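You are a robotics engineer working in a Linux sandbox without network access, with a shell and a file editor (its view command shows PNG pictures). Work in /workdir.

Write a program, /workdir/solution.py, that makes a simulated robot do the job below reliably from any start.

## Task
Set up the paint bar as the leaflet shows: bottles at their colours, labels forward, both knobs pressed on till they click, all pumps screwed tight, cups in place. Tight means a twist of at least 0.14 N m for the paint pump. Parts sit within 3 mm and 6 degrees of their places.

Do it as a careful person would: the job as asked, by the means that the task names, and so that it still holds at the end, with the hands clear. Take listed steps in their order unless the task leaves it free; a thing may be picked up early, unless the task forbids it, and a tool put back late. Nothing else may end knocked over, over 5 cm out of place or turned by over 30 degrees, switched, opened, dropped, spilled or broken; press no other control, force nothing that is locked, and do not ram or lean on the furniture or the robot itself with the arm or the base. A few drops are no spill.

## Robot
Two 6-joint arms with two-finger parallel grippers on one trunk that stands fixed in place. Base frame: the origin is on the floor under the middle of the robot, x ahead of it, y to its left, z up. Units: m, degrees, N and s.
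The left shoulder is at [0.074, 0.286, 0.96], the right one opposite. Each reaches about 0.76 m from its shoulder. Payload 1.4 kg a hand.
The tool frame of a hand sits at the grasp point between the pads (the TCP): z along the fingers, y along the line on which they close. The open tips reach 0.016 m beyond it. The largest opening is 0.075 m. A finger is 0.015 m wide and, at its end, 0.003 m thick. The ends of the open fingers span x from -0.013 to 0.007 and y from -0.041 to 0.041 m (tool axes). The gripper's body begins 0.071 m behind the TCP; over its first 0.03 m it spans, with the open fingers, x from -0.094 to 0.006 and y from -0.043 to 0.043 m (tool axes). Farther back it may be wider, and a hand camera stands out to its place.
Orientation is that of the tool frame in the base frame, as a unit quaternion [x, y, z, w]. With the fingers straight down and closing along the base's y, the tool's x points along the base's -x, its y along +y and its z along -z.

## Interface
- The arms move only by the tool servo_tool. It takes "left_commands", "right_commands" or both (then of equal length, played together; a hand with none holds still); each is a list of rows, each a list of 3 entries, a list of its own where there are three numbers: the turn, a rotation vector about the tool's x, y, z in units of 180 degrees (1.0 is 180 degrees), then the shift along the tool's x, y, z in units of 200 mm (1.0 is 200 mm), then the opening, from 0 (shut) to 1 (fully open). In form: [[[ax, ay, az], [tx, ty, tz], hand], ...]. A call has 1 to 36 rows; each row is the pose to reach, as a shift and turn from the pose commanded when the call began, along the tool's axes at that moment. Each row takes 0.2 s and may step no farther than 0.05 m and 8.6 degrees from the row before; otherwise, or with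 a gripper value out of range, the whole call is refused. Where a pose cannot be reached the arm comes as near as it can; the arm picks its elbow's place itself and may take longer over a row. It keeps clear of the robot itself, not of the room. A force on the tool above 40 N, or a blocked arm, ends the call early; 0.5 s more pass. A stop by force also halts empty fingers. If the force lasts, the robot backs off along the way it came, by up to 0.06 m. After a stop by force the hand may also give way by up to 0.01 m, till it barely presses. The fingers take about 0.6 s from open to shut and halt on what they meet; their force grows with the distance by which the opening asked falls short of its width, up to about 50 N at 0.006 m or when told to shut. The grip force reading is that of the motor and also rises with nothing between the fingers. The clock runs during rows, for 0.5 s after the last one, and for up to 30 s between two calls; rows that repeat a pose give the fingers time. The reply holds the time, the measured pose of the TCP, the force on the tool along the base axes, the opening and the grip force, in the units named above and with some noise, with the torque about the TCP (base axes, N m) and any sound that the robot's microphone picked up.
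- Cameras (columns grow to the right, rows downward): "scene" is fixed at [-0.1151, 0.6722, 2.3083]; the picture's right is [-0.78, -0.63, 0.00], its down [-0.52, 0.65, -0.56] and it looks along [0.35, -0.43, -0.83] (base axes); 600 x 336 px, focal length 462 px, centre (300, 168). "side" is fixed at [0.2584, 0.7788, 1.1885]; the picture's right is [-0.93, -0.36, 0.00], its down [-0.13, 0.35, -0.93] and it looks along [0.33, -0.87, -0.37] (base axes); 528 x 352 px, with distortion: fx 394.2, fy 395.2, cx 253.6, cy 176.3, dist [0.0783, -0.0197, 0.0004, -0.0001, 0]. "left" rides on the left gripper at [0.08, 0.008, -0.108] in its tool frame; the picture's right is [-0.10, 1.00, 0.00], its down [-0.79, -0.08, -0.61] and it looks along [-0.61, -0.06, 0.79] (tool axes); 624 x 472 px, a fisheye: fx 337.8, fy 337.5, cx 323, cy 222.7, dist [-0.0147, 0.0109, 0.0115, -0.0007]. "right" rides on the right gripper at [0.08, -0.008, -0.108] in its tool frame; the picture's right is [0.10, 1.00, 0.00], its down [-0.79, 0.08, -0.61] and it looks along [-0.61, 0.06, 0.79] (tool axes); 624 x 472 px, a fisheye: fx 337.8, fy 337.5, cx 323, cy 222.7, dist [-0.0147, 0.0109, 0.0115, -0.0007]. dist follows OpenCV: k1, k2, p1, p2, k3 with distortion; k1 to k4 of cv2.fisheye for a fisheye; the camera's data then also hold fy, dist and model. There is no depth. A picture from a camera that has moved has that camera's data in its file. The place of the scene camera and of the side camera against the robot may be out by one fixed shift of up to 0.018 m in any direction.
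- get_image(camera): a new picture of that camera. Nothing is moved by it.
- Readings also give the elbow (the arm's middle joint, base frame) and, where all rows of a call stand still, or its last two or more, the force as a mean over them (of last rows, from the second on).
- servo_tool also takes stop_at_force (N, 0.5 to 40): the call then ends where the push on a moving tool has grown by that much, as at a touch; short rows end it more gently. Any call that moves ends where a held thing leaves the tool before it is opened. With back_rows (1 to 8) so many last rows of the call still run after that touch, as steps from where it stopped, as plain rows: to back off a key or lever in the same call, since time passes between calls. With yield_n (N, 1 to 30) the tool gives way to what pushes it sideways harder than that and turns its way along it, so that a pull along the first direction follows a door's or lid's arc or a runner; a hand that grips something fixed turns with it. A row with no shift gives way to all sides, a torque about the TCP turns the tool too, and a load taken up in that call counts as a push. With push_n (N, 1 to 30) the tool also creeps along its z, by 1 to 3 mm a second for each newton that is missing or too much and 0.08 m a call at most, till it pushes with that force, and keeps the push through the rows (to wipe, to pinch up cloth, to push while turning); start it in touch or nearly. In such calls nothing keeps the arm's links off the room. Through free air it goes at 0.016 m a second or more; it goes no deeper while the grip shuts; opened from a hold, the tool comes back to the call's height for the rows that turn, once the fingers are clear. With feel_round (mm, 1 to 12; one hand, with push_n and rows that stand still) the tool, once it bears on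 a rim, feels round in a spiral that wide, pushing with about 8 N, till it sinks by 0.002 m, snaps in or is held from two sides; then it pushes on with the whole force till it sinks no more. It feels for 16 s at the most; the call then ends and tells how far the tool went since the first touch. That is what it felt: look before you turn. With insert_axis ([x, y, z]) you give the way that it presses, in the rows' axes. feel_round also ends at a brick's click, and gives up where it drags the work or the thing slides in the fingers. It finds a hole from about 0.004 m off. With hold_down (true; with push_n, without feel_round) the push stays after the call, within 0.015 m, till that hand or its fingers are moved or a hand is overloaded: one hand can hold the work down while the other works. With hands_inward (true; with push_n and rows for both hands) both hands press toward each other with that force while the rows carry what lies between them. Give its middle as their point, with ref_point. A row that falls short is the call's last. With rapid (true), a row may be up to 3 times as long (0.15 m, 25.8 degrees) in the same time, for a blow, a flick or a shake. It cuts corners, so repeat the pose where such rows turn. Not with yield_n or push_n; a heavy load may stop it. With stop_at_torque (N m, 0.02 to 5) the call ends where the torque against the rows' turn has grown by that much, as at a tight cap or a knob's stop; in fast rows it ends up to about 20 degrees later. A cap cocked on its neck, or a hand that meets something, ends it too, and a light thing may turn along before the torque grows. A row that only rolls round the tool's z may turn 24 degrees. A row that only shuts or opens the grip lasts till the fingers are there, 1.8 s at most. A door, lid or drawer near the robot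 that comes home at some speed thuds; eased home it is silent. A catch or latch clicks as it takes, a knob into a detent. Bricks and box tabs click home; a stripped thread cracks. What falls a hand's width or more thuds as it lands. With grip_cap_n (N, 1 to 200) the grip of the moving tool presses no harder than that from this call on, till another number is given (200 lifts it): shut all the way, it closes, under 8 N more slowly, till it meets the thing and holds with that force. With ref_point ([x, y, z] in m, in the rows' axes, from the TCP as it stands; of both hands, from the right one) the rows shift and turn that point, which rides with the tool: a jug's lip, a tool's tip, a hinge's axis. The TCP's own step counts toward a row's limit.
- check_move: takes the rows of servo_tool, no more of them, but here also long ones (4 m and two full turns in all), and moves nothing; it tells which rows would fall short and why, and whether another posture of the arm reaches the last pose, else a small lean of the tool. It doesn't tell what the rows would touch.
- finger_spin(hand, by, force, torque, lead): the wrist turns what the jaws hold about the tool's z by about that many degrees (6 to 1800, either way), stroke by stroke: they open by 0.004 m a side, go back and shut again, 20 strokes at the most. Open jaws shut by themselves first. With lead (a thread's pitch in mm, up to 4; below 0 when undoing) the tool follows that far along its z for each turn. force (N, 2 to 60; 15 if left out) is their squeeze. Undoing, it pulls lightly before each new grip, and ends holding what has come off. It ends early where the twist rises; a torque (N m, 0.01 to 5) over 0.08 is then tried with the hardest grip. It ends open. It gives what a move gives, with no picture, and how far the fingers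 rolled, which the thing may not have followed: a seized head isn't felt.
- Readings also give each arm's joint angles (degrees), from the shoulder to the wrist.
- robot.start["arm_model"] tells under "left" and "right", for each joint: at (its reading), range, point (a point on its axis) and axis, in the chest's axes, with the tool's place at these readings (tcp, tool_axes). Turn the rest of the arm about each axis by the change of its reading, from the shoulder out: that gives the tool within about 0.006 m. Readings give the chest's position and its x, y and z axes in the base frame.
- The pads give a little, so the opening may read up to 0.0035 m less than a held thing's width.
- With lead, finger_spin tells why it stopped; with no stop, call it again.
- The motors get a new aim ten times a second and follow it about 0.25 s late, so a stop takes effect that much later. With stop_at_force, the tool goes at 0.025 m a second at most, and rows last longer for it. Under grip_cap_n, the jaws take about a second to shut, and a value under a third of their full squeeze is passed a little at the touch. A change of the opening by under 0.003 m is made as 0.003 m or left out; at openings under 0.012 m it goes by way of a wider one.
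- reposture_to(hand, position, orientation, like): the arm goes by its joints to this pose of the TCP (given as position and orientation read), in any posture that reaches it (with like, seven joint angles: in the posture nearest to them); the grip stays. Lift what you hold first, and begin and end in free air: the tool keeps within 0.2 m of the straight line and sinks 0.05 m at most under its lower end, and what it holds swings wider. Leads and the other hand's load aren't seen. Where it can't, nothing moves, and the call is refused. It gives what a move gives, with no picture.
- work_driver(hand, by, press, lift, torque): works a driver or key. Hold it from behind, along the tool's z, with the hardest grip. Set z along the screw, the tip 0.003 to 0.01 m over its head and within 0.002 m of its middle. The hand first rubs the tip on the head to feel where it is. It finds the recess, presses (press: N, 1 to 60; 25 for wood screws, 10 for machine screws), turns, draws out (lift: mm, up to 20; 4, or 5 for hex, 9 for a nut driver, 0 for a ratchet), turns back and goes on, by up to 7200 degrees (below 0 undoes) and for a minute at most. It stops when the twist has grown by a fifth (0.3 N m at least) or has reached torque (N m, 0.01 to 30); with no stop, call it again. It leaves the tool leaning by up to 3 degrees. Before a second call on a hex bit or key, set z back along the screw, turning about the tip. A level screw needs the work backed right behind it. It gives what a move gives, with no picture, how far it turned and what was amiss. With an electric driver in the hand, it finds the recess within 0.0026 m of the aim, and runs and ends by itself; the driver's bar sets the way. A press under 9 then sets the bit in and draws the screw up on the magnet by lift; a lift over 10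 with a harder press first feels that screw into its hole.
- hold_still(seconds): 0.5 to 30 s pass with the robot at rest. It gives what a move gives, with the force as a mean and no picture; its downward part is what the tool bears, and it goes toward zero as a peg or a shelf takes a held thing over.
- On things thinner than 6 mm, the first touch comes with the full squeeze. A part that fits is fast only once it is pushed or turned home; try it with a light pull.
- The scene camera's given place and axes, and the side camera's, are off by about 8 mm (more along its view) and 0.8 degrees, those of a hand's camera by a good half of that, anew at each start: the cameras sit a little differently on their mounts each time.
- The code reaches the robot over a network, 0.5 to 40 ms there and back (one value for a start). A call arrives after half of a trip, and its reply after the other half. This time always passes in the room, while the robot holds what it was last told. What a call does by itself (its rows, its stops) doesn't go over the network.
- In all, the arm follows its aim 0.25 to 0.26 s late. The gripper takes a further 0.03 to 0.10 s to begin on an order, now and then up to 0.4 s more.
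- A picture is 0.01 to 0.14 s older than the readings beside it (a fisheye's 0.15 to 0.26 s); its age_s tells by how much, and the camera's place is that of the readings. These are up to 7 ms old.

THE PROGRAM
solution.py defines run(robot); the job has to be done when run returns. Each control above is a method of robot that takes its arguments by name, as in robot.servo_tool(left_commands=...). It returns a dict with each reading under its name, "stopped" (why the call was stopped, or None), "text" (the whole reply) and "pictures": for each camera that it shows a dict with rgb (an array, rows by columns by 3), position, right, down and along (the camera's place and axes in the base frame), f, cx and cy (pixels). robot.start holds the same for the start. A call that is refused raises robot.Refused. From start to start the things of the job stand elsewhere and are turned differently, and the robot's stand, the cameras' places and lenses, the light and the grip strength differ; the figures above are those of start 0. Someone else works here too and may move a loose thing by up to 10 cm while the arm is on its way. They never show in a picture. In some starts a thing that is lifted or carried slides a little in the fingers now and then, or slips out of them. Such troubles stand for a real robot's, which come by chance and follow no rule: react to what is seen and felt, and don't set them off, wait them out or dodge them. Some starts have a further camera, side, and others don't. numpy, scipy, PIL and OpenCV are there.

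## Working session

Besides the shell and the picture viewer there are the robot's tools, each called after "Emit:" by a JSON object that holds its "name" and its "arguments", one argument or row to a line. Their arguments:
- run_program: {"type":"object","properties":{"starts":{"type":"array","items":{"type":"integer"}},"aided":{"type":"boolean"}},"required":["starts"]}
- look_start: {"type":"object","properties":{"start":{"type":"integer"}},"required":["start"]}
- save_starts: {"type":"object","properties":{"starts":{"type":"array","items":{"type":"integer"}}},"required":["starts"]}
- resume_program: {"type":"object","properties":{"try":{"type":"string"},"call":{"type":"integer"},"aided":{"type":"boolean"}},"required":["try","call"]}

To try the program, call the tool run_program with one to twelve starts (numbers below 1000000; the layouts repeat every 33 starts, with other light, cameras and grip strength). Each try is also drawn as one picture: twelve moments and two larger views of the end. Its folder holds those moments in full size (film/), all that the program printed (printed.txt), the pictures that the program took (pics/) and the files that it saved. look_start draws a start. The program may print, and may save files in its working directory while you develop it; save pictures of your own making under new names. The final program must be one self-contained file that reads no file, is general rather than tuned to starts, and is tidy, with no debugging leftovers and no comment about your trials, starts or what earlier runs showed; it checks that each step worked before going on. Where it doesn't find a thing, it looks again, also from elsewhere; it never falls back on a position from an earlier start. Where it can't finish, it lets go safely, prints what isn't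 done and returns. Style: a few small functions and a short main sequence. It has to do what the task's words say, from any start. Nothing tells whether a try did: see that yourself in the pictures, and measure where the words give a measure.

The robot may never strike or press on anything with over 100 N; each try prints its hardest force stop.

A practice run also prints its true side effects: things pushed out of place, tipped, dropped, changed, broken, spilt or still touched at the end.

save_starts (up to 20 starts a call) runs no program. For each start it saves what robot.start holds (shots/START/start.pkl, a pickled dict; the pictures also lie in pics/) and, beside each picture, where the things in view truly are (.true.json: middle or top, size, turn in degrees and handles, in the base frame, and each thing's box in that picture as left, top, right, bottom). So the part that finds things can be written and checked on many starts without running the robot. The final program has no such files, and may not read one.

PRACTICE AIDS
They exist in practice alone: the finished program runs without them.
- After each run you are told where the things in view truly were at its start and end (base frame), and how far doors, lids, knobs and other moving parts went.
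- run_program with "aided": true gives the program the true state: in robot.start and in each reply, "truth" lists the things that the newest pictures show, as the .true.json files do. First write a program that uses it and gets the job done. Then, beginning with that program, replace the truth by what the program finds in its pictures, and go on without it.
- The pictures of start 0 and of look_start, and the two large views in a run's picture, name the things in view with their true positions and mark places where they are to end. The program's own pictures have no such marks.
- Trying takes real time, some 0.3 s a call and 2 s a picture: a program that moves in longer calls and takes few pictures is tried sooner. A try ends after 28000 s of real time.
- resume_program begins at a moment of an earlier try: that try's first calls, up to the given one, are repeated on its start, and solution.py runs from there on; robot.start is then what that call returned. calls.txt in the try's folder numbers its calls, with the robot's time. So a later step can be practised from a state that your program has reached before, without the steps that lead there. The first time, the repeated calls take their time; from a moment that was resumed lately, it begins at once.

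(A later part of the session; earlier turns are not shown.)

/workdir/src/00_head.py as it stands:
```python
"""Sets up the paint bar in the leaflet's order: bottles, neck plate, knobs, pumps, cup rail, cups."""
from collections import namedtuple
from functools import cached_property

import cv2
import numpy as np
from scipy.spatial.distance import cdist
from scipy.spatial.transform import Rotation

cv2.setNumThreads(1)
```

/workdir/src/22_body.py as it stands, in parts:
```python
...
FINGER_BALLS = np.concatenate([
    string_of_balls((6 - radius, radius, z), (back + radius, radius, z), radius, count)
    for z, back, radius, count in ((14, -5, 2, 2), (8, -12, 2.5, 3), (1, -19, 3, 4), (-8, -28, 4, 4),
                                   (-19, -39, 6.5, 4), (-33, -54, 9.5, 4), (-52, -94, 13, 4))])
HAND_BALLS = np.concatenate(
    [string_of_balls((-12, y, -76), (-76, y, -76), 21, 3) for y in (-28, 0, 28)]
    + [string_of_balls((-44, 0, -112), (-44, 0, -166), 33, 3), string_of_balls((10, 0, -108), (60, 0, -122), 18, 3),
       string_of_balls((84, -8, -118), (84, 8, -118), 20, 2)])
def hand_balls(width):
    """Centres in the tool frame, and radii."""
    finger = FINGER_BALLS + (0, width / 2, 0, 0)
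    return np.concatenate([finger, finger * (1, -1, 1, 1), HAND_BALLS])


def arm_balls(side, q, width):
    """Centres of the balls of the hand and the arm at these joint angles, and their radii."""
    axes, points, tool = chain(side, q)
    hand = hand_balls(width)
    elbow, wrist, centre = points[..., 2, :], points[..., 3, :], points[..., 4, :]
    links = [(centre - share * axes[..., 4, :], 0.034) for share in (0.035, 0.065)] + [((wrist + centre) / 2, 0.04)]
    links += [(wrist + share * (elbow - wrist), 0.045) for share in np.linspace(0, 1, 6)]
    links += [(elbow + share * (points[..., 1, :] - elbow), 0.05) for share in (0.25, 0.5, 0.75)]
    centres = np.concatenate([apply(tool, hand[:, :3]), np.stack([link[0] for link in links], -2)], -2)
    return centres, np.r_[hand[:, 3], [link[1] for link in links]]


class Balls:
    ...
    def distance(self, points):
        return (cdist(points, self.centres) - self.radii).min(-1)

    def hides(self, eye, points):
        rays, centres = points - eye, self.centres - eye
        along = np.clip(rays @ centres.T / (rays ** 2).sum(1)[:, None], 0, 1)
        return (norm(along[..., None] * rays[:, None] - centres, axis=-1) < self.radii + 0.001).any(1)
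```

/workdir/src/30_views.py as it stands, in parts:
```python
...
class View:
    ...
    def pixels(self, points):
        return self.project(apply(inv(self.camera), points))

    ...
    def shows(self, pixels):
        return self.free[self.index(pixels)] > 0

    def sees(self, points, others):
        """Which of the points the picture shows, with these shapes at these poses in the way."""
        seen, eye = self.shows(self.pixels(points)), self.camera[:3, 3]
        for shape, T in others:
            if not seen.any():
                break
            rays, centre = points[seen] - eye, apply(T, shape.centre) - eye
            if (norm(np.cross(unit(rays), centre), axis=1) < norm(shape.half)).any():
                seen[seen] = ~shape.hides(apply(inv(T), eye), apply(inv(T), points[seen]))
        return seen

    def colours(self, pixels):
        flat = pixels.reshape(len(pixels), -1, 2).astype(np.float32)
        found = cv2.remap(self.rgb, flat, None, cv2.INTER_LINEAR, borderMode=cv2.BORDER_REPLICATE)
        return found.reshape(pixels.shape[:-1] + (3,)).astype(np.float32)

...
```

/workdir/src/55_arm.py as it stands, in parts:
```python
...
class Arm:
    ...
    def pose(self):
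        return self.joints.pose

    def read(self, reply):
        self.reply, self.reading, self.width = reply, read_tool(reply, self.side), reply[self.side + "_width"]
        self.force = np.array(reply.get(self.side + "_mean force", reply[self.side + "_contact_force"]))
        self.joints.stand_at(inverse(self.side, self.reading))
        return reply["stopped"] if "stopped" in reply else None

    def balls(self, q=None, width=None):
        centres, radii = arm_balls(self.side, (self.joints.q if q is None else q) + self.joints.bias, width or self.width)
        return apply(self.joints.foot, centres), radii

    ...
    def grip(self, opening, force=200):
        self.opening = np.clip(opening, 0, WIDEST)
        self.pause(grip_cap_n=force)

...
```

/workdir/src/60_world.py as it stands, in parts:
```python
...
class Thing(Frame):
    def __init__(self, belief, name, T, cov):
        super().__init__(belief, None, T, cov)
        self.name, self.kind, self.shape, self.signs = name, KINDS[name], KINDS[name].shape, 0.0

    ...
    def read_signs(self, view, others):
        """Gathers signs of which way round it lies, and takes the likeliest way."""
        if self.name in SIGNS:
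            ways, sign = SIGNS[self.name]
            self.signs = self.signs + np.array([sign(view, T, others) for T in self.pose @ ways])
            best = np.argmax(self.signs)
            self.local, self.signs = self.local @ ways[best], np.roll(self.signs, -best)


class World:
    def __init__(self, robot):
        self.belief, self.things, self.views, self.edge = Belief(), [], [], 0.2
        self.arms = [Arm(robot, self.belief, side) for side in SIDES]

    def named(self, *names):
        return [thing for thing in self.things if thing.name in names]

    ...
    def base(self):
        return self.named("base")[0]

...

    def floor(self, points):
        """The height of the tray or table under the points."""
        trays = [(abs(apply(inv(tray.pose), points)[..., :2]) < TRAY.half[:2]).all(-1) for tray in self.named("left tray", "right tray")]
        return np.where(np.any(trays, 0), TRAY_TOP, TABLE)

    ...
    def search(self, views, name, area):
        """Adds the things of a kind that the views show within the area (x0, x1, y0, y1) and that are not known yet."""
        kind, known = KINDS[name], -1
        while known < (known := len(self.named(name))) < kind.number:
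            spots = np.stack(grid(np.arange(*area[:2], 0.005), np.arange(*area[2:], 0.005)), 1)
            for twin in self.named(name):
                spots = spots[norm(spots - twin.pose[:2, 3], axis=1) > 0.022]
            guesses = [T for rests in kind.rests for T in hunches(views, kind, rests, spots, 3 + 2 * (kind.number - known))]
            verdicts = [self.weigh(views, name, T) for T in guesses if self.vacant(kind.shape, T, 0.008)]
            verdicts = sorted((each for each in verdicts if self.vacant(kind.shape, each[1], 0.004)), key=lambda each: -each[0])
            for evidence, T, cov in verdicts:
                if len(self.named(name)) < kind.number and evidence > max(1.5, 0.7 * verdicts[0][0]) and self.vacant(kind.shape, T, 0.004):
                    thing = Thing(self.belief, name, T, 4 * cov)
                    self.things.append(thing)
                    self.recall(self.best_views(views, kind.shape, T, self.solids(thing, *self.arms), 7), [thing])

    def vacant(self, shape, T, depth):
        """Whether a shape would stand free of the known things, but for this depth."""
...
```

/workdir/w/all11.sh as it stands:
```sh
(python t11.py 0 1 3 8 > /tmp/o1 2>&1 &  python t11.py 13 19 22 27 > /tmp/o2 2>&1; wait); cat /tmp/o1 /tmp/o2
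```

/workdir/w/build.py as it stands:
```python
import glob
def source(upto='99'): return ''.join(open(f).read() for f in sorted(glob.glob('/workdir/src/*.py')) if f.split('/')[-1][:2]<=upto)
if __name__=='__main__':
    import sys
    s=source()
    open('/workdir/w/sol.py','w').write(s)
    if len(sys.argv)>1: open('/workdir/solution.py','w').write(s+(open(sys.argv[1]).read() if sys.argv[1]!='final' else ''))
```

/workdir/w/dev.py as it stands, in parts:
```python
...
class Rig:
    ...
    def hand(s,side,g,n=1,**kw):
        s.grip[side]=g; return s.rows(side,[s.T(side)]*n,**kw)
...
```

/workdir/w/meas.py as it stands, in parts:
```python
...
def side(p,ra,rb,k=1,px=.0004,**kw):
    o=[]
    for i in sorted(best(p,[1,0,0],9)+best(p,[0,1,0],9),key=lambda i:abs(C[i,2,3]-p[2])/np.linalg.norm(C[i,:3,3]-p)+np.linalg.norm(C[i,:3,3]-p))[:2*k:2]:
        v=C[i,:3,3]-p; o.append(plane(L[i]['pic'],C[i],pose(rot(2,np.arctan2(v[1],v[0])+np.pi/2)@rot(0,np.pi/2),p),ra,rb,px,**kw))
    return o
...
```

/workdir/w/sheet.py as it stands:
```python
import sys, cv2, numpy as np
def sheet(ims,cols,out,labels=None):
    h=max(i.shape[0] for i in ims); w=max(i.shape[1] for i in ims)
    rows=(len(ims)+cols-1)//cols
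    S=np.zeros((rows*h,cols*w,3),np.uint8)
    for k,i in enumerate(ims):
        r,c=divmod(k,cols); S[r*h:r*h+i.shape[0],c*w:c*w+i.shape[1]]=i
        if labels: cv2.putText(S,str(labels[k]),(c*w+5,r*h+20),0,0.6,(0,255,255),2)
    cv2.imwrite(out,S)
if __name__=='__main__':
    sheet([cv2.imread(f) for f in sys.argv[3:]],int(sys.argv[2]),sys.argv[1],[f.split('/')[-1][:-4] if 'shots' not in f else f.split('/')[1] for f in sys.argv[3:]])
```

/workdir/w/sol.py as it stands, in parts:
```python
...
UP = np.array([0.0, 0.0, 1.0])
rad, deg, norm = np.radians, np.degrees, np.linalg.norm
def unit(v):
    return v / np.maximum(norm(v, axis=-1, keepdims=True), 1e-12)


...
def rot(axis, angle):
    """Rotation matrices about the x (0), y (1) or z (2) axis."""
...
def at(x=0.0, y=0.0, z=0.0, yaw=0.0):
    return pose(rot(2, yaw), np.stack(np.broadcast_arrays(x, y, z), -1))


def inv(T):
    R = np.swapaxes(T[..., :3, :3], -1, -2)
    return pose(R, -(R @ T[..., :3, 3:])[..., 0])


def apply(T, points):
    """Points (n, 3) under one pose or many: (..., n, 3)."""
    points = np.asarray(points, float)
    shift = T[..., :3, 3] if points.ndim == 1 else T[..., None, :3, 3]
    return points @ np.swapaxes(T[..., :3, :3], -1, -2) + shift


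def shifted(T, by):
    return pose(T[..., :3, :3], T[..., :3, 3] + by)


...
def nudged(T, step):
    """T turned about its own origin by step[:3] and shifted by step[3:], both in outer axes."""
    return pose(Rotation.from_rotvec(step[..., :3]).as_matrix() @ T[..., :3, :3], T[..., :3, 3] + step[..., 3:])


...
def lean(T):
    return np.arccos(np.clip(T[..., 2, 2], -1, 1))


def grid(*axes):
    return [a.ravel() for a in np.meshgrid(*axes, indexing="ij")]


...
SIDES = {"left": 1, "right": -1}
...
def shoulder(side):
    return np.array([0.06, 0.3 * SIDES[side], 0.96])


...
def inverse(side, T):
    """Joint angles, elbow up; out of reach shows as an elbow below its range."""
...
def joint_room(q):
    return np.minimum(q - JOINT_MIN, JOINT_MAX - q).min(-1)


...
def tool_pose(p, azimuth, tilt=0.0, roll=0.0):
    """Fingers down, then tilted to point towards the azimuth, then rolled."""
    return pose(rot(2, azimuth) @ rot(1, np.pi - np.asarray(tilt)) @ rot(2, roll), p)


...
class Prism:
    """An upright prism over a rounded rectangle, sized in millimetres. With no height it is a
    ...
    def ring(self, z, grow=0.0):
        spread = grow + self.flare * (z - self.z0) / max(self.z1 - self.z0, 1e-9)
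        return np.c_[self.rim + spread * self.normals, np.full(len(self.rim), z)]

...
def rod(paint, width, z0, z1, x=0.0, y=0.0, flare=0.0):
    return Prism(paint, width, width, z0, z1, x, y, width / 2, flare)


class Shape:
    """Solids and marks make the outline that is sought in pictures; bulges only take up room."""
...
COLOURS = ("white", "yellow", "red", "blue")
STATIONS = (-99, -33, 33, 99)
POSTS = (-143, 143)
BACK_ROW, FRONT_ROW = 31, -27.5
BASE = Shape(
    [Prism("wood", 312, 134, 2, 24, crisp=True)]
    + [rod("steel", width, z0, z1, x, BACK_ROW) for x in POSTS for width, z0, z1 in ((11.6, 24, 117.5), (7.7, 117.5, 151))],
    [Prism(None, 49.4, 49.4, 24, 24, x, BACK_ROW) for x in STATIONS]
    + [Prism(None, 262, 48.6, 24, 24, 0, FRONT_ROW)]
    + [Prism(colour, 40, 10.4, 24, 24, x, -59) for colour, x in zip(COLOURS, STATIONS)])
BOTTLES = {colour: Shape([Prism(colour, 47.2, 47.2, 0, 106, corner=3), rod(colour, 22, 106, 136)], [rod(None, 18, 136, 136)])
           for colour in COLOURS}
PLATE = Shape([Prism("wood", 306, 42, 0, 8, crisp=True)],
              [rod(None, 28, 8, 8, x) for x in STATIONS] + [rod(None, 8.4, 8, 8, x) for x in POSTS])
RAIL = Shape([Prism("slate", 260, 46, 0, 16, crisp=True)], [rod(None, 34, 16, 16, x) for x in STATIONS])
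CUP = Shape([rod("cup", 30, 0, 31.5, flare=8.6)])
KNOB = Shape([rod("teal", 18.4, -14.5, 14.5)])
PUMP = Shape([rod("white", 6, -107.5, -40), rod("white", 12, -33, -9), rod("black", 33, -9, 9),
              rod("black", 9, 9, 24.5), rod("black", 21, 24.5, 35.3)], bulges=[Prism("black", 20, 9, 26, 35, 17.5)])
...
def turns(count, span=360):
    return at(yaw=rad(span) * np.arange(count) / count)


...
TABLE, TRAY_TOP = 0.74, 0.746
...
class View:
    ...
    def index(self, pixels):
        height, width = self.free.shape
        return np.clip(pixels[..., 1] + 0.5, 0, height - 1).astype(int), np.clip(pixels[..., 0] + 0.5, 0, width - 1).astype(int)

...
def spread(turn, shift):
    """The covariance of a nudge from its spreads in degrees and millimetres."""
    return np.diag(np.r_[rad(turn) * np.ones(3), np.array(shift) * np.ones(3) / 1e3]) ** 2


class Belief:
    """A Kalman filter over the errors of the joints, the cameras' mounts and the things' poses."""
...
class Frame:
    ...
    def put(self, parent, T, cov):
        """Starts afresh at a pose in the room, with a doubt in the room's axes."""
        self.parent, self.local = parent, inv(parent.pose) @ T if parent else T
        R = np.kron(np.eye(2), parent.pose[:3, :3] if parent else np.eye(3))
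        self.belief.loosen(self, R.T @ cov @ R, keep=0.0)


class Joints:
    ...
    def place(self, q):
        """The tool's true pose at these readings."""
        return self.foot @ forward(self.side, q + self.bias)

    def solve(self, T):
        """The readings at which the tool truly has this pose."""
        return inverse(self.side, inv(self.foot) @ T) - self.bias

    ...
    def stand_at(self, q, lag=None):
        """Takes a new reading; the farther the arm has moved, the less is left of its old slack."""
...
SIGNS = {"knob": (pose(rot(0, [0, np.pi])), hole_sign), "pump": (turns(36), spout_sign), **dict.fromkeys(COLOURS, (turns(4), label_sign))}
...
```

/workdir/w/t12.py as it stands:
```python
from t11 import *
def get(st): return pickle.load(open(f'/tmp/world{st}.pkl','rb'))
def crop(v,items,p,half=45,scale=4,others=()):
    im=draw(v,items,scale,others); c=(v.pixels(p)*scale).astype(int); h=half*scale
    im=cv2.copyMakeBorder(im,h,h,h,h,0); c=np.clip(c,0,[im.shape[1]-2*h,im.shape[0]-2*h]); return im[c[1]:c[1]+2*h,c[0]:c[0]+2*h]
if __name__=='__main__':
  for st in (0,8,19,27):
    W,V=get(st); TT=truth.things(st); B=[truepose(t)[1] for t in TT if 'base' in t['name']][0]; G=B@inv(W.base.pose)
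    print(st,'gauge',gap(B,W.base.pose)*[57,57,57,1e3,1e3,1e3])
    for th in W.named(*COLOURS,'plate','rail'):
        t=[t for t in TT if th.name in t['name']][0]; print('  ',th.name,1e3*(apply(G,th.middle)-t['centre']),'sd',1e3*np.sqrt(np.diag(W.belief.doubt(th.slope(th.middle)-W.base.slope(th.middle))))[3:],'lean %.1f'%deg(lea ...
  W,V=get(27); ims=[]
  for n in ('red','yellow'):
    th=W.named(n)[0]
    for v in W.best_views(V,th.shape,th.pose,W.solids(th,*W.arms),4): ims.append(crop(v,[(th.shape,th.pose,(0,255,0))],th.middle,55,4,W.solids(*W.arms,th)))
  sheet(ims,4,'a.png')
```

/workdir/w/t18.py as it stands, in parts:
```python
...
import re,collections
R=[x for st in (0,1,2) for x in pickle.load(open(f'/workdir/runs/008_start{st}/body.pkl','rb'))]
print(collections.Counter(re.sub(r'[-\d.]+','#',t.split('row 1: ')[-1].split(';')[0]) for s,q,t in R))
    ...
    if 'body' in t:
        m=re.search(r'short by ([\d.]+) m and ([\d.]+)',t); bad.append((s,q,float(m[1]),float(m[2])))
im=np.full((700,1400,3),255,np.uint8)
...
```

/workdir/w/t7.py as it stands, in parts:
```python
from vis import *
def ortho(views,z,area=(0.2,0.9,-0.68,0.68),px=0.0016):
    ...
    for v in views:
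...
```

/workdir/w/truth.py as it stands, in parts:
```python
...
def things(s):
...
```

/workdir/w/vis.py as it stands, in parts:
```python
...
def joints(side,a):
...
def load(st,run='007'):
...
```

View /workdir/w/a.png

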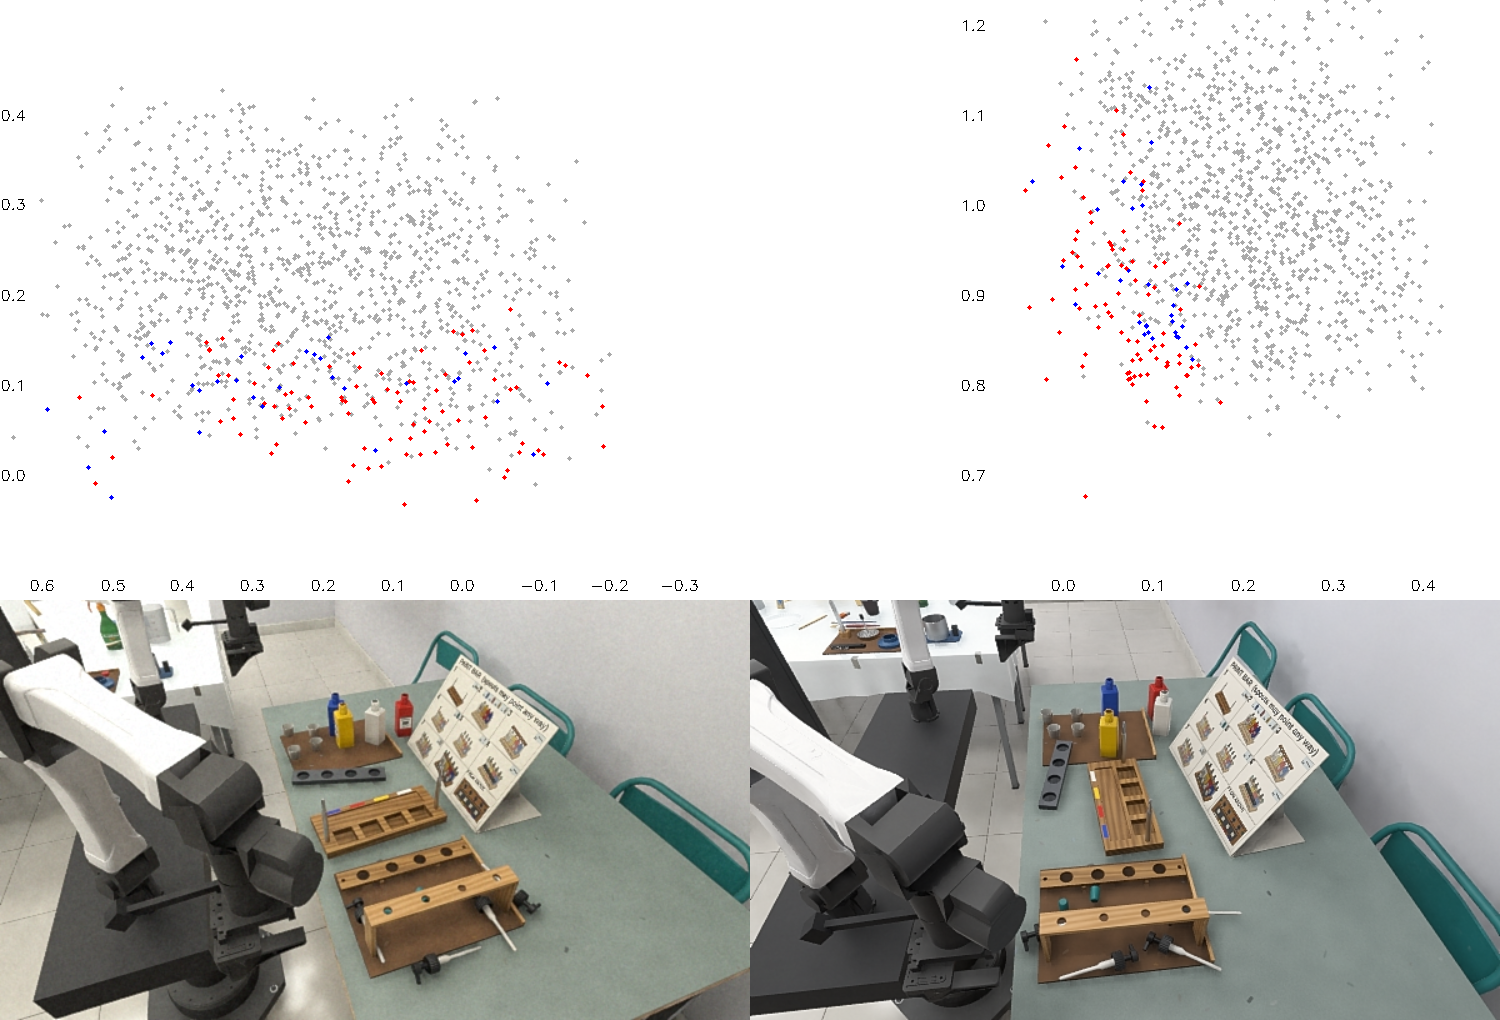

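```bash
cd /workdir; cat >> src/22_body.py <<'E'
TRUNK = Shape([Prism(None, 400, 960, 500, 905, -45)] + [rod(None, 150, 905, 1030, 60, 300 * way) for way in SIDES.values()])


E
cd w; cat > t19.py <<'E'
from vis import *
R=[x for st in (0,1,2) for x in pickle.load(open(f'/workdir/runs/008_start{st}/body.pkl','rb'))]
o=[];b=[]
for s,q,t in R:
    c,r=arm_balls(s,q,0.075); d=(TRUNK.distance(c[:-3])-r[:-3]).min(); e=(cdist(c[:70],c[-4:])-r[:70,None]-r[-4:]).min()
    if 'every' in t: o.append((d,e))
    elif 'body' in t:
        b.append((d,e))
        if min(d,e)>0: print(s,deg(q).round(),'%.3f %.3f'%(d,e),t[t.index('short by'):][:110])
o=np.array(o); print((o<0).mean(0),np.percentile(o,[0,1,3],0))
E
python t19.py
```

```text
right [ 66.  51. 109. -42.  21.  38.] 0.012 0.200 short by 0.214 m and 23.0 degrees; another posture of the arm reaches the last pose)
left [ 24.   5. 156.  27.  32. 101.] 0.003 0.068 short by 0.043 m and 16.0 degrees; no clear posture reaches the last pose from here; it does with the tool tur
right [ 49.  14. 140.  44.  29. -50.] 0.003 0.082 short by 0.009 m and 4.0 degrees; no clear posture reaches the last pose from here; it does with the tool turn
left [-52.  38. 122. -46.  44. -40.] 0.007 0.185 short by 0.04 m and 6.0 degrees; another posture of the arm reaches the last pose)
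left [ -4.  17. 153.  18. -26.  53.] 0.002 0.083 short by 0.018 m and 7.0 degrees; no clear posture reaches the last pose from here; it does with the tool turn
left [-70.  53.  83.  51. -66. -38.] 0.010 0.185 short by 0.069 m and 11.0 degrees; another posture of the arm reaches the last pose)
right [ 54.  51. 124. -57. -44. -10.] 0.035 0.181 short by 0.418 m and 87.0 degrees; another posture of the arm reaches the last pose)
left [-91.  -1. 153. -51. -43.  57.] 0.026 0.111 short by 0.278 m and 81.0 degrees; another posture of the arm reaches the last pose)
left [-70.  40. 107.   6. -58. -90.] 0.014 0.198 short by 0.129 m and 12.0 degrees; another posture of the arm reaches the last pose)
[0.04 0.  ] [[-0.06 -0.  ]
 [-0.03  0.02]
 [-0.01  0.05]]
```

```bash
cd /workdir; python - <<'E'
p='src/22_body.py'; s=open(p).read()
s=s[:s.index('TRUNK =')]+'''TRUNK = Shape([Prism(None, 400, 960, 500, 905, -45)] + [rod(None, 150, 905, 1030, 60, 300 * way) for way in SIDES.values()])
TABLE_TOP = Shape([Prism(None, 1000, 2400, -60, 0, 500)])
ROOMY = 0.04


def clearance(solids, centres, radii=0.0):
    """How far each ball is from the solids, up to what counts as roomy."""
    flat, reach = centres.reshape(-1, 3), np.broadcast_to(radii, centres.shape[:-1]).ravel()
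    free = np.full(len(flat), ROOMY)
    for shape, T in solids:
        near = np.flatnonzero(abs(flat[:, 2] - apply(T, shape.centre)[2]) < abs(T[2, :3]) @ shape.half + reach + ROOMY)
        local = apply(inv(T), flat[near])
        close = (abs(local - shape.centre) - shape.half).max(1) < reach[near] + free[near]
        if close.any():
            near = near[close]
            free[near] = np.minimum(free[near], shape.distance(local[close]) - reach[near])
    return free.reshape(centres.shape[:-1])


def unhidden(eye, points, solids):
    """Which of the points the eye sees past the solids."""
    seen = np.ones(len(points), bool)
    for shape, T in solids:
        rays, centre = points[seen] - eye, apply(T, shape.centre) - eye
        if (norm(np.cross(unit(rays), centre), axis=1) < norm(shape.half)).any():
            seen[seen] = ~shape.hides(apply(inv(T), eye), apply(inv(T), points[seen]))
    return seen


'''
s=s.replace('''    finger = FINGER_BALLS + (0, width / 2, 0, 0)
    return np.concatenate([finger, finger * (1, -1, 1, 1), HAND_BALLS])''','''    finger = FINGER_BALLS + np.multiply.outer(width, (0, 0.5, 0, 0))[..., None, :]
    body = np.broadcast_to(HAND_BALLS, finger.shape[:-2] + HAND_BALLS.shape)
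    return np.concatenate([finger, finger * (1, -1, 1, 1), body], -2)''')
s=s.replace('''apply(tool, hand[:, :3]), np.stack([link[0] for link in links], -2)], -2)
    return centres, np.r_[hand[:, 3], [link[1] for link in links]]''','''apply(tool, hand[..., :3]), np.stack([link[0] for link in links], -2)], -2)
    return centres, np.r_[hand_balls(0)[:, 3], [link[1] for link in links]]''')
s=s.replace("for share in (0.25, 0.5, 0.75)]","for share in (0.2, 0.4)]")
open(p,'w').write(s)
p='src/30_views.py'; s=open(p).read()
a=s.index("        seen, eye = self.shows"); b=s.index("    def colours")
s=s[:a]+'''        seen = self.shows(self.pixels(points))
        seen[seen] = unhidden(self.camera[:3, 3], points[seen], others)
        return seen

'''+s[b:]
open(p,'w').write(s)
p='src/55_arm.py'; s=open(p).read()
s=s.replace('''        centres, radii = arm_balls(self.side, (self.joints.q if q is None else q) + self.joints.bias, width or self.width)
''','''        q, width = self.joints.q if q is None else q, self.width if width is None else width
        centres, radii = arm_balls(self.side, q + self.joints.bias, width)
''')
open(p,'w').write(s)
p='src/60_world.py'; s=open(p).read()
s=s.replace('''        """Gathers signs of which way round it lies, and takes the likeliest way."""
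        if self.name in SIGNS:
            ways, sign = SIGNS[self.name]
            self.signs = self.signs + np.array([sign(view, T, others) for T in self.pose @ ways])
            best = np.argmax(self.signs)
            self.local, self.signs = self.local @ ways[best], np.roll(self.signs, -best)
''','''        """Gathers signs of which way round it lies."""
        if self.name in SIGNS:
            ways, sign = SIGNS[self.name]
            self.signs = self.signs + np.array([sign(view, T, others) for T in self.pose @ ways])

    def orient(self):
        """Takes the likeliest way round."""
        if best := np.argmax(self.signs):
            self.local, self.signs = self.local @ SIGNS[self.name][0][best], np.roll(self.signs, -best)
''').replace("KINDS[name].shape, 0.0","KINDS[name].shape, np.zeros(1)")
s=s.replace('''    def floor(self''','''    def obstacles(self, *without):
        return self.solids(*without) + [(TRUNK, np.eye(4)), (TABLE_TOP, at(self.edge, 0, TABLE if self.things else 0.9))]

    def floor(self''')
s=s.replace('''others, 7), [thing])''','XX').replace('''self.solids(thing, *self.arms), 7), [thing])
''','''self.solids(thing, *self.arms), 7), [thing])
                    thing.orient()
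''')
s=s.replace("Belief(), [], [], 0.2","Belief(), [], 0.2").replace("self.belief, self.things, self.views, self.edge","self.belief, self.things, self.edge")
open(p,'w').write(s)
E
cat > src/65_grips.py <<'E'
# ---------------------------------------------------------------- ways to hold the things

GRIP = np.dtype([("pose", float, (4, 4)), ("width", float), ("opening", float), ("cost", float), ("final", bool)])
ROUND = np.arange(0, 360, 10)


def grips(point, depth, width, opening, azimuths, tilts, rolls=(0, 180), best=0, cost=0.0, final=True):
    """Grips in a thing's own axes (mm, degrees), with the finger tips this deep past the point.
    The point is turned by each azimuth. Those that are not final only serve to lay the thing elsewhere."""
    azimuth, tilt, roll = grid(azimuths, tilts, rolls)
    found = np.zeros(len(tilt), GRIP)
    points = rot(2, rad(azimuth)) @ np.array(point) / 1e3
    found["pose"] = tool_pose(points, rad(azimuth), rad(tilt), rad(roll)) @ at(z=depth / 1e3 - 0.016)
    found["width"], found["opening"], found["final"] = width / 1e3, opening / 1e3, final
    found["cost"] = cost + abs(tilt - best) / 60
    return found


def usable(shape, *families):
    """The grips in which the hand, but for its finger tips, is clear of the thing."""
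    found = np.concatenate(families)
    balls = hand_balls(found["width"] + 0.004)
    free = clearance([(shape, np.eye(4))], apply(found["pose"], balls[..., :3]), balls[..., 3])
    return found[((free > 0.0005) | (balls[..., 2] > 0.004)).all(1)]


GRIPS = {
    "base": usable(BASE, *[grips((way * BACK_ROW, 0, 24), 9, 16.6, 42, [90 * way], (0, 15, 30, 45)) for way in (1, -1)],
                   *[grips((x, way * 61.4, 24), 9, 11.3, 36, [90 - 90 * way], (0, 15, 30, 45), cost=0.5) for way in (1, -1) for x in (33, -33)]),
    **{colour: usable(BOTTLES[colour], *[grips((0, 0, 121), 10, 22, 50, ROUND, [tilt], best=20) for tilt in (0, 15, 30, 45, 60, 75, 88)])
       for colour in COLOURS},
    "plate": usable(PLATE, grips((0, 0, 4), 5, 42, 62, (0, 180), (0, 10, 20, 30, 45))),
    "knob": usable(KNOB, grips((0, 0, 4), 5, 18.4, 38, ROUND, np.arange(0, 140, 15), best=45)),
    "pump": usable(PUMP, grips((0, 0, 0), 8, 33, 55, ROUND, np.arange(0, 130, 10), best=30),
                   *[grips((0, 0, z), 5, width, 28, ROUND, np.arange(50, 140, 20), best=90, cost=1, final=False)
                     for z, width in ((-25, 12), (-55, 6), (-80, 6), (-100, 6))]),
    "rail": usable(RAIL, grips((0, 0, 10), 4, 46, 66, (0, 180), (0, 15, 30, 45)),
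                   grips((0, 0, 16), 6, 32, 46, (90, 270), (0, 15, 30, 45), cost=0.2),
                   *[grips((x, y, 16), 6, 6, 22, (0, 180), (0, 15), cost=0.5) for x in (33, -33) for y in (20, -20)]),
    "cup": usable(CUP, grips((-18.6, 0, 31), 10, 1.5, 18, ROUND, [8], (90, 270), best=8)),
}


E
cat > src/70_planning.py <<'E'
# ---------------------------------------------------------------- planning

Plan = namedtuple("Plan", "cost arm grip place")
BACK_OFF = at(z=-0.04)
SPOUTS = {"pump"}


def strain(qs):
    """A cost for coming near the joints' ends."""
    room = joint_room(qs)
    return np.where(room > rad(3), 0.12 / np.maximum(room, 0.01), np.inf)


def tightness(arm, solids, qs, widths):
    """A cost for coming near the solids; the finger tips may come nearest."""
    centres, radii = arm.balls(qs, widths)
    allowance = np.minimum(0.002 + 0.11 * norm(centres[..., :1, :] - centres, axis=-1), 0.018)
    allowance[..., len(FINGER_BALLS):2 * len(FINGER_BALLS)] = allowance[..., :len(FINGER_BALLS)]
    share = (clearance(solids, centres, radii) / allowance).min(-1)
    return np.where(share > 0.4, 1 / np.clip(share, 0.4, 2), np.inf)


def rate(world, arm, thing, places, grips, lift, sunk=0.0):
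    """What it costs to take or put the thing at each place with each grip: (places, grips)."""
    tools = places[:, None] @ grips["pose"]
    qs = arm.joints.solve(np.stack([tools, tools @ BACK_OFF, shifted(tools, UP * lift), shifted(tools, UP * lift / 2)], 2))
    costs = strain(qs).max(-1) + np.where(abs(qs - qs[:, :, :1]).max((-1, -2)) < 1, 0, np.inf)
    best = np.unravel_index(np.argsort(costs + grips["cost"], None)[:min(500, np.isfinite(costs).sum())], costs.shape)
    widths = np.stack([grips[key][best[1]] for key in ("opening", "opening", "width", "width")], 1)
    rated = np.full(costs.shape, np.inf)
    rated[best] = costs[best] + tightness(arm, world.obstacles(arm, thing), qs[best], widths).max(-1)
    return rated


def pick_lift(thing):
    return 0.125 if thing.name == "pump" and lean(thing.pose) < 1 else 0.03


def free_places(world, thing, count, keep_out=()):
    """Random poses in which the thing could rest on the table or a tray, well clear of the others."""
    rng, shape, solids = world.rng, thing.shape, world.solids(thing, *world.arms, *world.named("left tray", "right tray"))
    rests = thing.kind.rests[0][0] @ (turns(36) if thing.name == "pump" else turns(1))
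    low = rng.choice(rests[rests[:, 2, 0] > -0.3] if thing.name == "pump" else rests, 3000)
    y = world.base.pose[1, 3] + rng.uniform(-0.5, 0.5, 3000)
    places = at(world.edge + rng.uniform(0.04, 0.32, 3000), y, 0, rng.uniform(0, 2 * np.pi, 3000)) @ low
    skins = apply(places, shape.skin[::1 + len(shape.skin) // 60])
    floors = world.floor(np.concatenate([skins + (x, y, 0) for x, y in ((0.012, 0.012), (-0.012, -0.012))], 1))
    rise = floors[:, 0] - apply(places, shape.skin)[..., 2].min(1)
    places, skins = shifted(places, np.outer(rise, UP)), skins + np.outer(rise, UP)[:, None]
    level = (np.ptp(floors, axis=1) == 0) & (skins[..., 0].min(1) > world.edge + 0.02) & (abs(skins[..., 1] - world.base.pose[1, 3]).max(1) < 0.52)
    places, skins = places[level], skins[level]
    return places[clearance([*solids, *keep_out], skins).min(1) > 0.02][:count]


def best_of(costs, count):
    return np.argsort(costs)[:min(count, np.isfinite(costs).sum())]


def plans(world, thing, places, lift, final):
    """The best way to bring the thing to each of the places in one go."""
    found = [Plan(np.inf, None, None, place) for place in places]
    for arm in world.arms:
        grips = GRIPS[thing.name][GRIPS[thing.name]["final"] >= final]
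        taking = rate(world, arm, thing, thing.pose[None], grips, pick_lift(thing))[0] + grips["cost"]
        if len(some := best_of(taking, 120 if final else 30)):
            costs = rate(world, arm, thing, places, grips[some], lift) + taking[some]
            found = [Plan(row.min(), arm, grips[some[row.argmin()]], old.place) if row.min() < old.cost else old
                     for row, old in zip(costs, found)]
    return found


def plan_move(world, thing, seats, lift):
    """The best way to bring the thing to one of its seats or, failing that, to a place from which it can get there."""
    direct = min(plans(world, thing, seats, lift, True), key=lambda plan: plan.cost)
    if direct.cost < 6:
        return direct, True
    steps = sorted((plan for plan in plans(world, thing, free_places(world, thing, 120), 0.03, False) if plan.arm), key=lambda plan: plan.cost)[:60]
    if not steps:
        return direct, True
    onward = np.full(len(steps), 20.0)
    for arm in world.arms:
        grips = GRIPS[thing.name][GRIPS[thing.name]["final"]]
        putting = rate(world, arm, thing, seats[::1 + len(seats) // 12], grips, lift).min(0) + grips["cost"]
        if len(some := best_of(putting, 100)):
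            costs = rate(world, arm, thing, np.array([plan.place for plan in steps]), grips[some], 0.03) + putting[some]
            onward = np.minimum(onward, costs.min(1))
    totals = onward + [0.5 * plan.cost for plan in steps]
    return (direct, True) if direct.cost < totals.min() + 1 else (steps[totals.argmin()], False)


def upright(arm, qs):
    """The nearest joint readings at which the arm's load does not lean."""
    tools = arm.joints.place(qs)
    axis = (tools @ arm.load.local)[..., :3, 2]
    turn = unit(np.cross(axis, UP)) * np.arccos(np.clip(axis[..., 2:], -1, 1))
    return arm.joints.solve(nudged(tools, np.concatenate([turn, 0 * turn], -1)))


class Router:
    """Finds a way for an arm and its load between two postures, by straight legs between a few stops."""

    def __init__(self, world, arm, goal):
        self.arm, self.rng, self.solids = arm, world.rng, world.obstacles(arm, arm.load)
        self.level = arm.load and arm.load.name in (*COLOURS, "plate", "rail", "cup")
        self.ends = np.array([arm.joints.q, goal])
        self.end_centres, radii = self.balls(self.ends)
        self.end_room = clearance(self.solids, self.end_centres, radii)

    def balls(self, qs):
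        centres, radii = self.arm.balls(qs)
        if not self.arm.load:
            return centres, radii
        skin = self.arm.load.shape.skin[::1 + len(self.arm.load.shape.skin) // 90]
        return np.concatenate([centres, apply(self.arm.joints.place(qs) @ self.arm.load.local, skin)], 1), np.r_[radii, 0 * skin[:, 0]]

    def free(self, qs):
        """Whether the postures keep a margin, which may shrink towards what the two ends have."""
        centres, radii = self.balls(qs)
        near_ends = np.minimum(0.7 * self.end_room, self.end_room - 0.002) + 0.15 * norm(centres[:, None] - self.end_centres, axis=-1)
        fits = (clearance(self.solids, centres, radii) > np.minimum(near_ends.min(1), 0.022)).all(1)
        return fits & (joint_room(qs) > min(rad(1), joint_room(self.ends).min() - 0.01))

    def leg(self, a, b):
        path = np.linspace(a, b, int(abs(b - a) @ (30, 30, 22, 14, 10, 8)) + 3)
        if self.level:
            level, shares = upright(self.arm, path), np.linspace(0, 1, len(path))[:, None]
            path = level + (1 - shares) * (a - level[0]) + shares * (b - level[-1])
        if abs(np.diff(path, axis=0)).max() < 0.25 and self.free(path[::4]).all() and self.free(path).all():
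            return path[1:]

    def stops(self, count):
        tools = self.arm.joints.place(self.ends)
        raised = [self.arm.joints.solve(shifted(tools, UP * height)) for height in (0.04, 0.08, 0.13)]
        shares = np.clip(self.rng.uniform(-0.5, 1.5, (count, 1)), 0, 1)
        drawn = self.ends[0] + shares * (self.ends[1] - self.ends[0]) + self.rng.normal(size=(count, 6)) * self.rng.uniform(0.03, 0.5, (count, 1))
        drawn[:, 1] -= self.rng.uniform(0, 0.5, count) ** 2
        qs = np.concatenate([*raised, drawn])
        qs = upright(self.arm, qs) if self.level else qs
        return np.r_[self.ends, qs[self.free(qs)]]

    def route(self):
        for count in (30, 150, 400):
            stops, legs = self.stops(count), {}
            lengths = cdist(*[stops * (3, 3, 2, 1.5, 1, 1)] * 2) ** 1.1 + 0.6
            for _ in range(4 * count):
                before, way = dijkstra(lengths, indices=1, return_predecessors=True)[1], [0]
                while before[way[-1]] >= 0:
                    way.append(before[way[-1]])
                pairs = list(zip(way, way[1:]))
                for pair in pairs:
                    if pair not in legs:
                        legs[pair] = self.leg(*stops[list(pair)])
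                    if legs[pair] is None:
                        lengths[pair] = lengths[pair[::-1]] = np.inf
                        break
                else:
                    if pairs:
                        return [legs[pair] for pair in pairs]
                    break


def viewpoints(world, arm, points, solids, liking):
    """Joint readings from which the arm's camera sees the points well, the best first.
    liking(sights, distances) gives a cost for the directions and lengths of the lines of sight."""
    azimuth, tilt, roll, distance = grid(rad(np.arange(0, 360, 20)), rad([0, 20, 40, 60]), rad(np.arange(-90, 91, 45)), (0.17, 0.22, 0.28, 0.36))
    tools = tool_pose(np.zeros(3), azimuth, tilt, roll)
    sights = tools[:, :3, :3] @ unit(np.array([-0.25, 0, 1]))
    eyes = points.mean(0) - distance[:, None] * sights
    qs = arm.joints.solve(shifted(tools, eyes - apply(tools, arm.camera.local[:3, 3])))
    costs = 0.3 * strain(qs) + liking(sights, distance) + 0.05 * norm(qs - arm.joints.q, axis=1)
    some = best_of(costs, 400)
    some = some[clearance(world.obstacles(arm), *arm.balls(qs[some])).min(1) > 0.025][:40]
    hidden = np.array([1 - unhidden(eyes[k], points, solids).mean() for k in some])
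    return qs[some[np.argsort(costs[some] + 4 * hidden)]]


E
sed -i 's/^from scipy.spatial.distance import cdist/from scipy.sparse.csgraph import dijkstra\nfrom scipy.spatial.distance import cdist/' src/00_head.py
sed -i 's/^SPOUTS.*//; s/, lift, sunk=0.0):/, lift):/' src/70_planning.py
sed -i 's/        self.belief, self.things, self.edge = Belief(), \[\], 0.2/        self.belief, self.things, self.edge, self.rng = Belief(), [], 0.2, np.random.default_rng(0)/' src/60_world.py
cat > src/68_seats.py <<'E'
# Where each thing belongs on the base: its poses there, and how far it sinks into its seat.
Seat = namedtuple("Seat", "poses depth")
POCKET_FLOOR, RECESS_FLOOR = 0.010, 0.016
STATION_XS, POST_XS = np.array(STATIONS) / 1e3, np.array(POSTS) / 1e3
SEATS = {
    **{colour: [Seat(at([x], BACK_ROW / 1e3, POCKET_FLOOR), 0.024 - POCKET_FLOOR)] for colour, x in zip(COLOURS, STATION_XS)},
    "plate": [Seat(at(0, BACK_ROW / 1e3, 0.1175) @ turns(2), 0.0335)],
    "knob": [Seat(at(x, BACK_ROW / 1e3, 0.1405) @ turns(36), 0.025) for x in POST_XS],
    "pump": [Seat(at(x, BACK_ROW / 1e3, 0.146) @ turns(36), 0.107) for x in STATION_XS],
    "rail": [Seat(at(0, FRONT_ROW / 1e3, RECESS_FLOOR) @ turns(2), 0.024 - RECESS_FLOOR)],
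    "cup": [Seat(at(x, FRONT_ROW / 1e3, RECESS_FLOOR + 0.008) @ turns(12), 0.008) for x in STATION_XS],
}


E
cd w; sh all11.sh | grep -c 'MISSING \[\]'; cat > t20.py <<'E'
from t12 import *
def park(a):
    s=SIDES[a.side]; az=rad(40*s); a.joints.stand_at(inverse(a.side,tool_pose(shoulder(a.side)+[.27*np.cos(az),.27*np.sin(az),.07],az,rad(8))))
def desc(p):
    T=p.place@p.grip['pose']; return '%s%.1f/t%d'%(p.arm.side[0],p.cost,deg(np.arccos(-T[2,2])))
for st in (0,1,3,8,13,19,22,27):
    W,V=get(st); [park(a) for a in W.arms]; print(st,{k:len(v) for k,v in GRIPS.items()}) if st==0 else 0
    y=np.mean([t.pose[1,3] for t in W.named('left tray','right tray')]); W.base.put(None,at(max(W.edge+0.085,float(sys.argv[1])),y,TABLE,-np.pi/2),spread(1,1)); out=[]; t0=time.time()
    for name in (*COLOURS,'plate','knob','pump','rail','cup'):
        seats=list(SEATS[name]); todo=W.named(name)
        for seat in seats:
            for k in range(3):
                P=[(plan_move(W,th,W.base.pose@seat.poses,seat.depth+0.012),th) for th in todo[:1]]; (p,fin),th=P[0]
                if not p.arm: out.append(name+' NONE'); break
                out.append(name[:2]+(':' if fin else '>')+desc(p)); th.put(None,p.place,spread(1,1))
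                if fin: break
            todo.remove(th)
    print(st,'%.0fs'%(time.time()-t0),' '.join(out),flush=True)
E
python t20.py 0.40
```

```text
8
0 {'base': 22, 'white': 404, 'yellow': 404, 'red': 404, 'blue': 404, 'plate': 18, 'knob': 720, 'pump': 1862, 'rail': 58, 'cup': 72}
0 4s wh:l2.7/t59 ye:l2.2/t45 re:l3.3/t75 bl:l2.4/t45 pl:r2.3/t10 kn>r2.9/t15 kn>r2.8/t15 kn:l3.3/t45 knob NONE pump NONE pu>r3.0/t20 pu:r2.6/t50 pu:r2.4/t59 pump NONE ra:l4.0/t15 cu:l1.9/t8 cu:l1.9/t8 cu:l2.0/t8 cu>l2.3/t8 cu:r1.9/t8
1 5s wh:l2.2/t29 ye:l1.8/t29 re:l2.2/t45 bl:l2.0/t29 pl:r2.3/t10 kn:l1.6/t45 kn>r4.0/t0 kn:r2.2/t45 pu:r2.6/t70 pu>r6.4/t43 pu>r2.8/t9 pu>r3.6/t35 pu:r2.5/t70 pump NONE ra:l3.8/t15 cu:l1.8/t8 cu:l1.9/t8 cu:l1.9/t8 cu:l1.9/t8
3 4s wh>l2.2/t45 wh:l2.0/t29 ye:l2.2/t29 re>l2.8/t75 re:l2.1/t45 bl:l2.5/t45 pl:r2.7/t20 knob NONE knob NONE pu>r3.5/t40 pu>r2.7/t41 pu:r3.5/t70 pump NONE pump NONE pu:r2.8/t40 rail NONE cu:l1.9/t8 cu:l1.9/t8 cu:l2.2/t8 cu>l2.1/t8 cu:r4.8/t8
8 4s wh:l2.5/t45 ye:l2.2/t45 re:l2.8/t59 bl:l2.5/t45 pl:r2.1/t0 kn:r3.4/t45 kn:r3.1/t59 pu:r2.5/t59 pu>r6.1/t48 pu:r3.1/t59 pu>r2.9/t20 pu>r3.4/t19 pu:r2.8/t70 pump NONE ra>l2.4/t0 ra:l4.0/t15 cu:l2.0/t8 cu:l1.9/t8 cu:l2.9/t8 cu>l2.0/t8 cu:r1.8/t8
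13 3s wh:l2.1/t45 ye:l2.2/t29 re:l3.8/t59 bl:l2.1/t29 pl:l2.5/t29 knob NONE knob NONE pu>r3.6/t35 pu:r3.8/t90 pump NONE pu>r4.0/t0 pu:l2.9/t29 pu:r2.4/t59 ra:l4.1/t15 cu:l1.7/t8 cu:l1.7/t8 cu:l1.8/t8 cu:l1.8/t8
19 4s wh:l2.5/t45 ye:l2.3/t45 re:l2.7/t45 bl:l2.5/t45 pl:r2.4/t10 knob NONE kn:r2.2/t45 pu>r5.1/t41 pu:l3.4/t40 pu>r3.3/t41 pu:l3.2/t50 pu>r3.5/t43 pu:l3.6/t70 pu:r3.6/t59 ra>l2.3/t0 ra:l4.0/t15 cu:l2.0/t8 cu:l2.0/t8 cu:l2.8/t8 cu>l2.1/t8 cu:r2.2/t8
22 2s wh:l3.0/t59 ye:l2.5/t45 re:l2.6/t45 bl:l2.4/t45 pl:r1.9/t10 kn:r2.1/t29 kn:r2.7/t59 pump NONE pump NONE pump NONE pu:r2.7/t59 ra:l4.0/t15 cu:l2.0/t8 cu:l1.9/t8 cu:l2.0/t8 cu:l3.7/t8
27 5s wh:l2.4/t29 ye:l1.9/t45 re>l2.6/t59 re:l2.1/t45 bl:l2.4/t45 pl:r2.4/t20 kn:r5.6/t90 kn>r4.7/t0 kn:r2.4/t59 pump NONE pump NONE pu>r4.0/t48 pu>l3.1/t20 pu:r2.8/t50 pu>r3.3/t27 pu:l3.8/t80 ra>l3.0/t0 ra:l3.9/t15 cu:l1.7/t8 cu:l2.0/t8 cu:l2.4/t8 cu:l2.1/t8
```

```bash
cd /workdir/w; cat > t21.py <<'E'
from t12 import *
from t7 import ortho
def park(a):
    s=SIDES[a.side]; az=rad(40*s); a.joints.stand_at(inverse(a.side,tool_pose(shoulder(a.side)+[.27*np.cos(az),.27*np.sin(az),.07],az,rad(8))))
def top(W,area=(0.2,0.85,-0.65,0.05),px=0.0015,extra=()):
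    im=np.full((int((area[1]-area[0])/px),int((area[3]-area[2])/px),3),255,np.uint8); P=lambda p:np.c_[(area[3]-p[:,1])/px,(area[1]-p[:,0])/px].astype(np.int32)
    for th in W.things:
        for s in th.shape.bulk: cv2.polylines(im,[cv2.convexHull(P(apply(th.pose,np.r_[s.ring(s.z0),s.ring(s.z1)])))],True,{'rack':(0,120,200),'pump':(0,0,0),'knob':(160,160,0)}.get(th.name,(180,180,180)),1,cv2.LINE_AA)
    for p,t in extra: cv2.putText(im,t,tuple(P(p[None])[0].tolist()),0,0.45,(0,0,255),1,cv2.LINE_AA)
    return im
if __name__=='__main__':
  ims=[]
  for st in (0,1,3,8,13,19,22,27):
    W,V=get(st); [park(a) for a in W.arms]; W.things.remove(W.named('plate')[0]); a=W.arms[1]; ex=[]
    y=np.mean([t.pose[1,3] for t in W.named('left tray','right tray')]); W.base.put(None,at(max(W.edge+0.085,.4),y,TABLE,-np.pi/2),spread(1,1))
    for th in W.named('knob','pump'):
        G=GRIPS[th.name]; c=rate(W,a,th,th.pose[None],G,pick_lift(th))[0]; ex.append((th.pose[:3,3],'%d/%d z%d'%(np.isfinite(c[G['final']]).sum(),np.isfinite(c).sum(),1e3*(th.pose[2,3]-W.floor(th.pose[:3,3])))))
    ims.append(top(W,(0.2,0.85,y-0.58,y-0.1),0.0013,ex))
  sheet(ims,4,'a.png',(0,1,3,8,13,19,22,27))
E
python t21.py
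```

```text
(no output)
```

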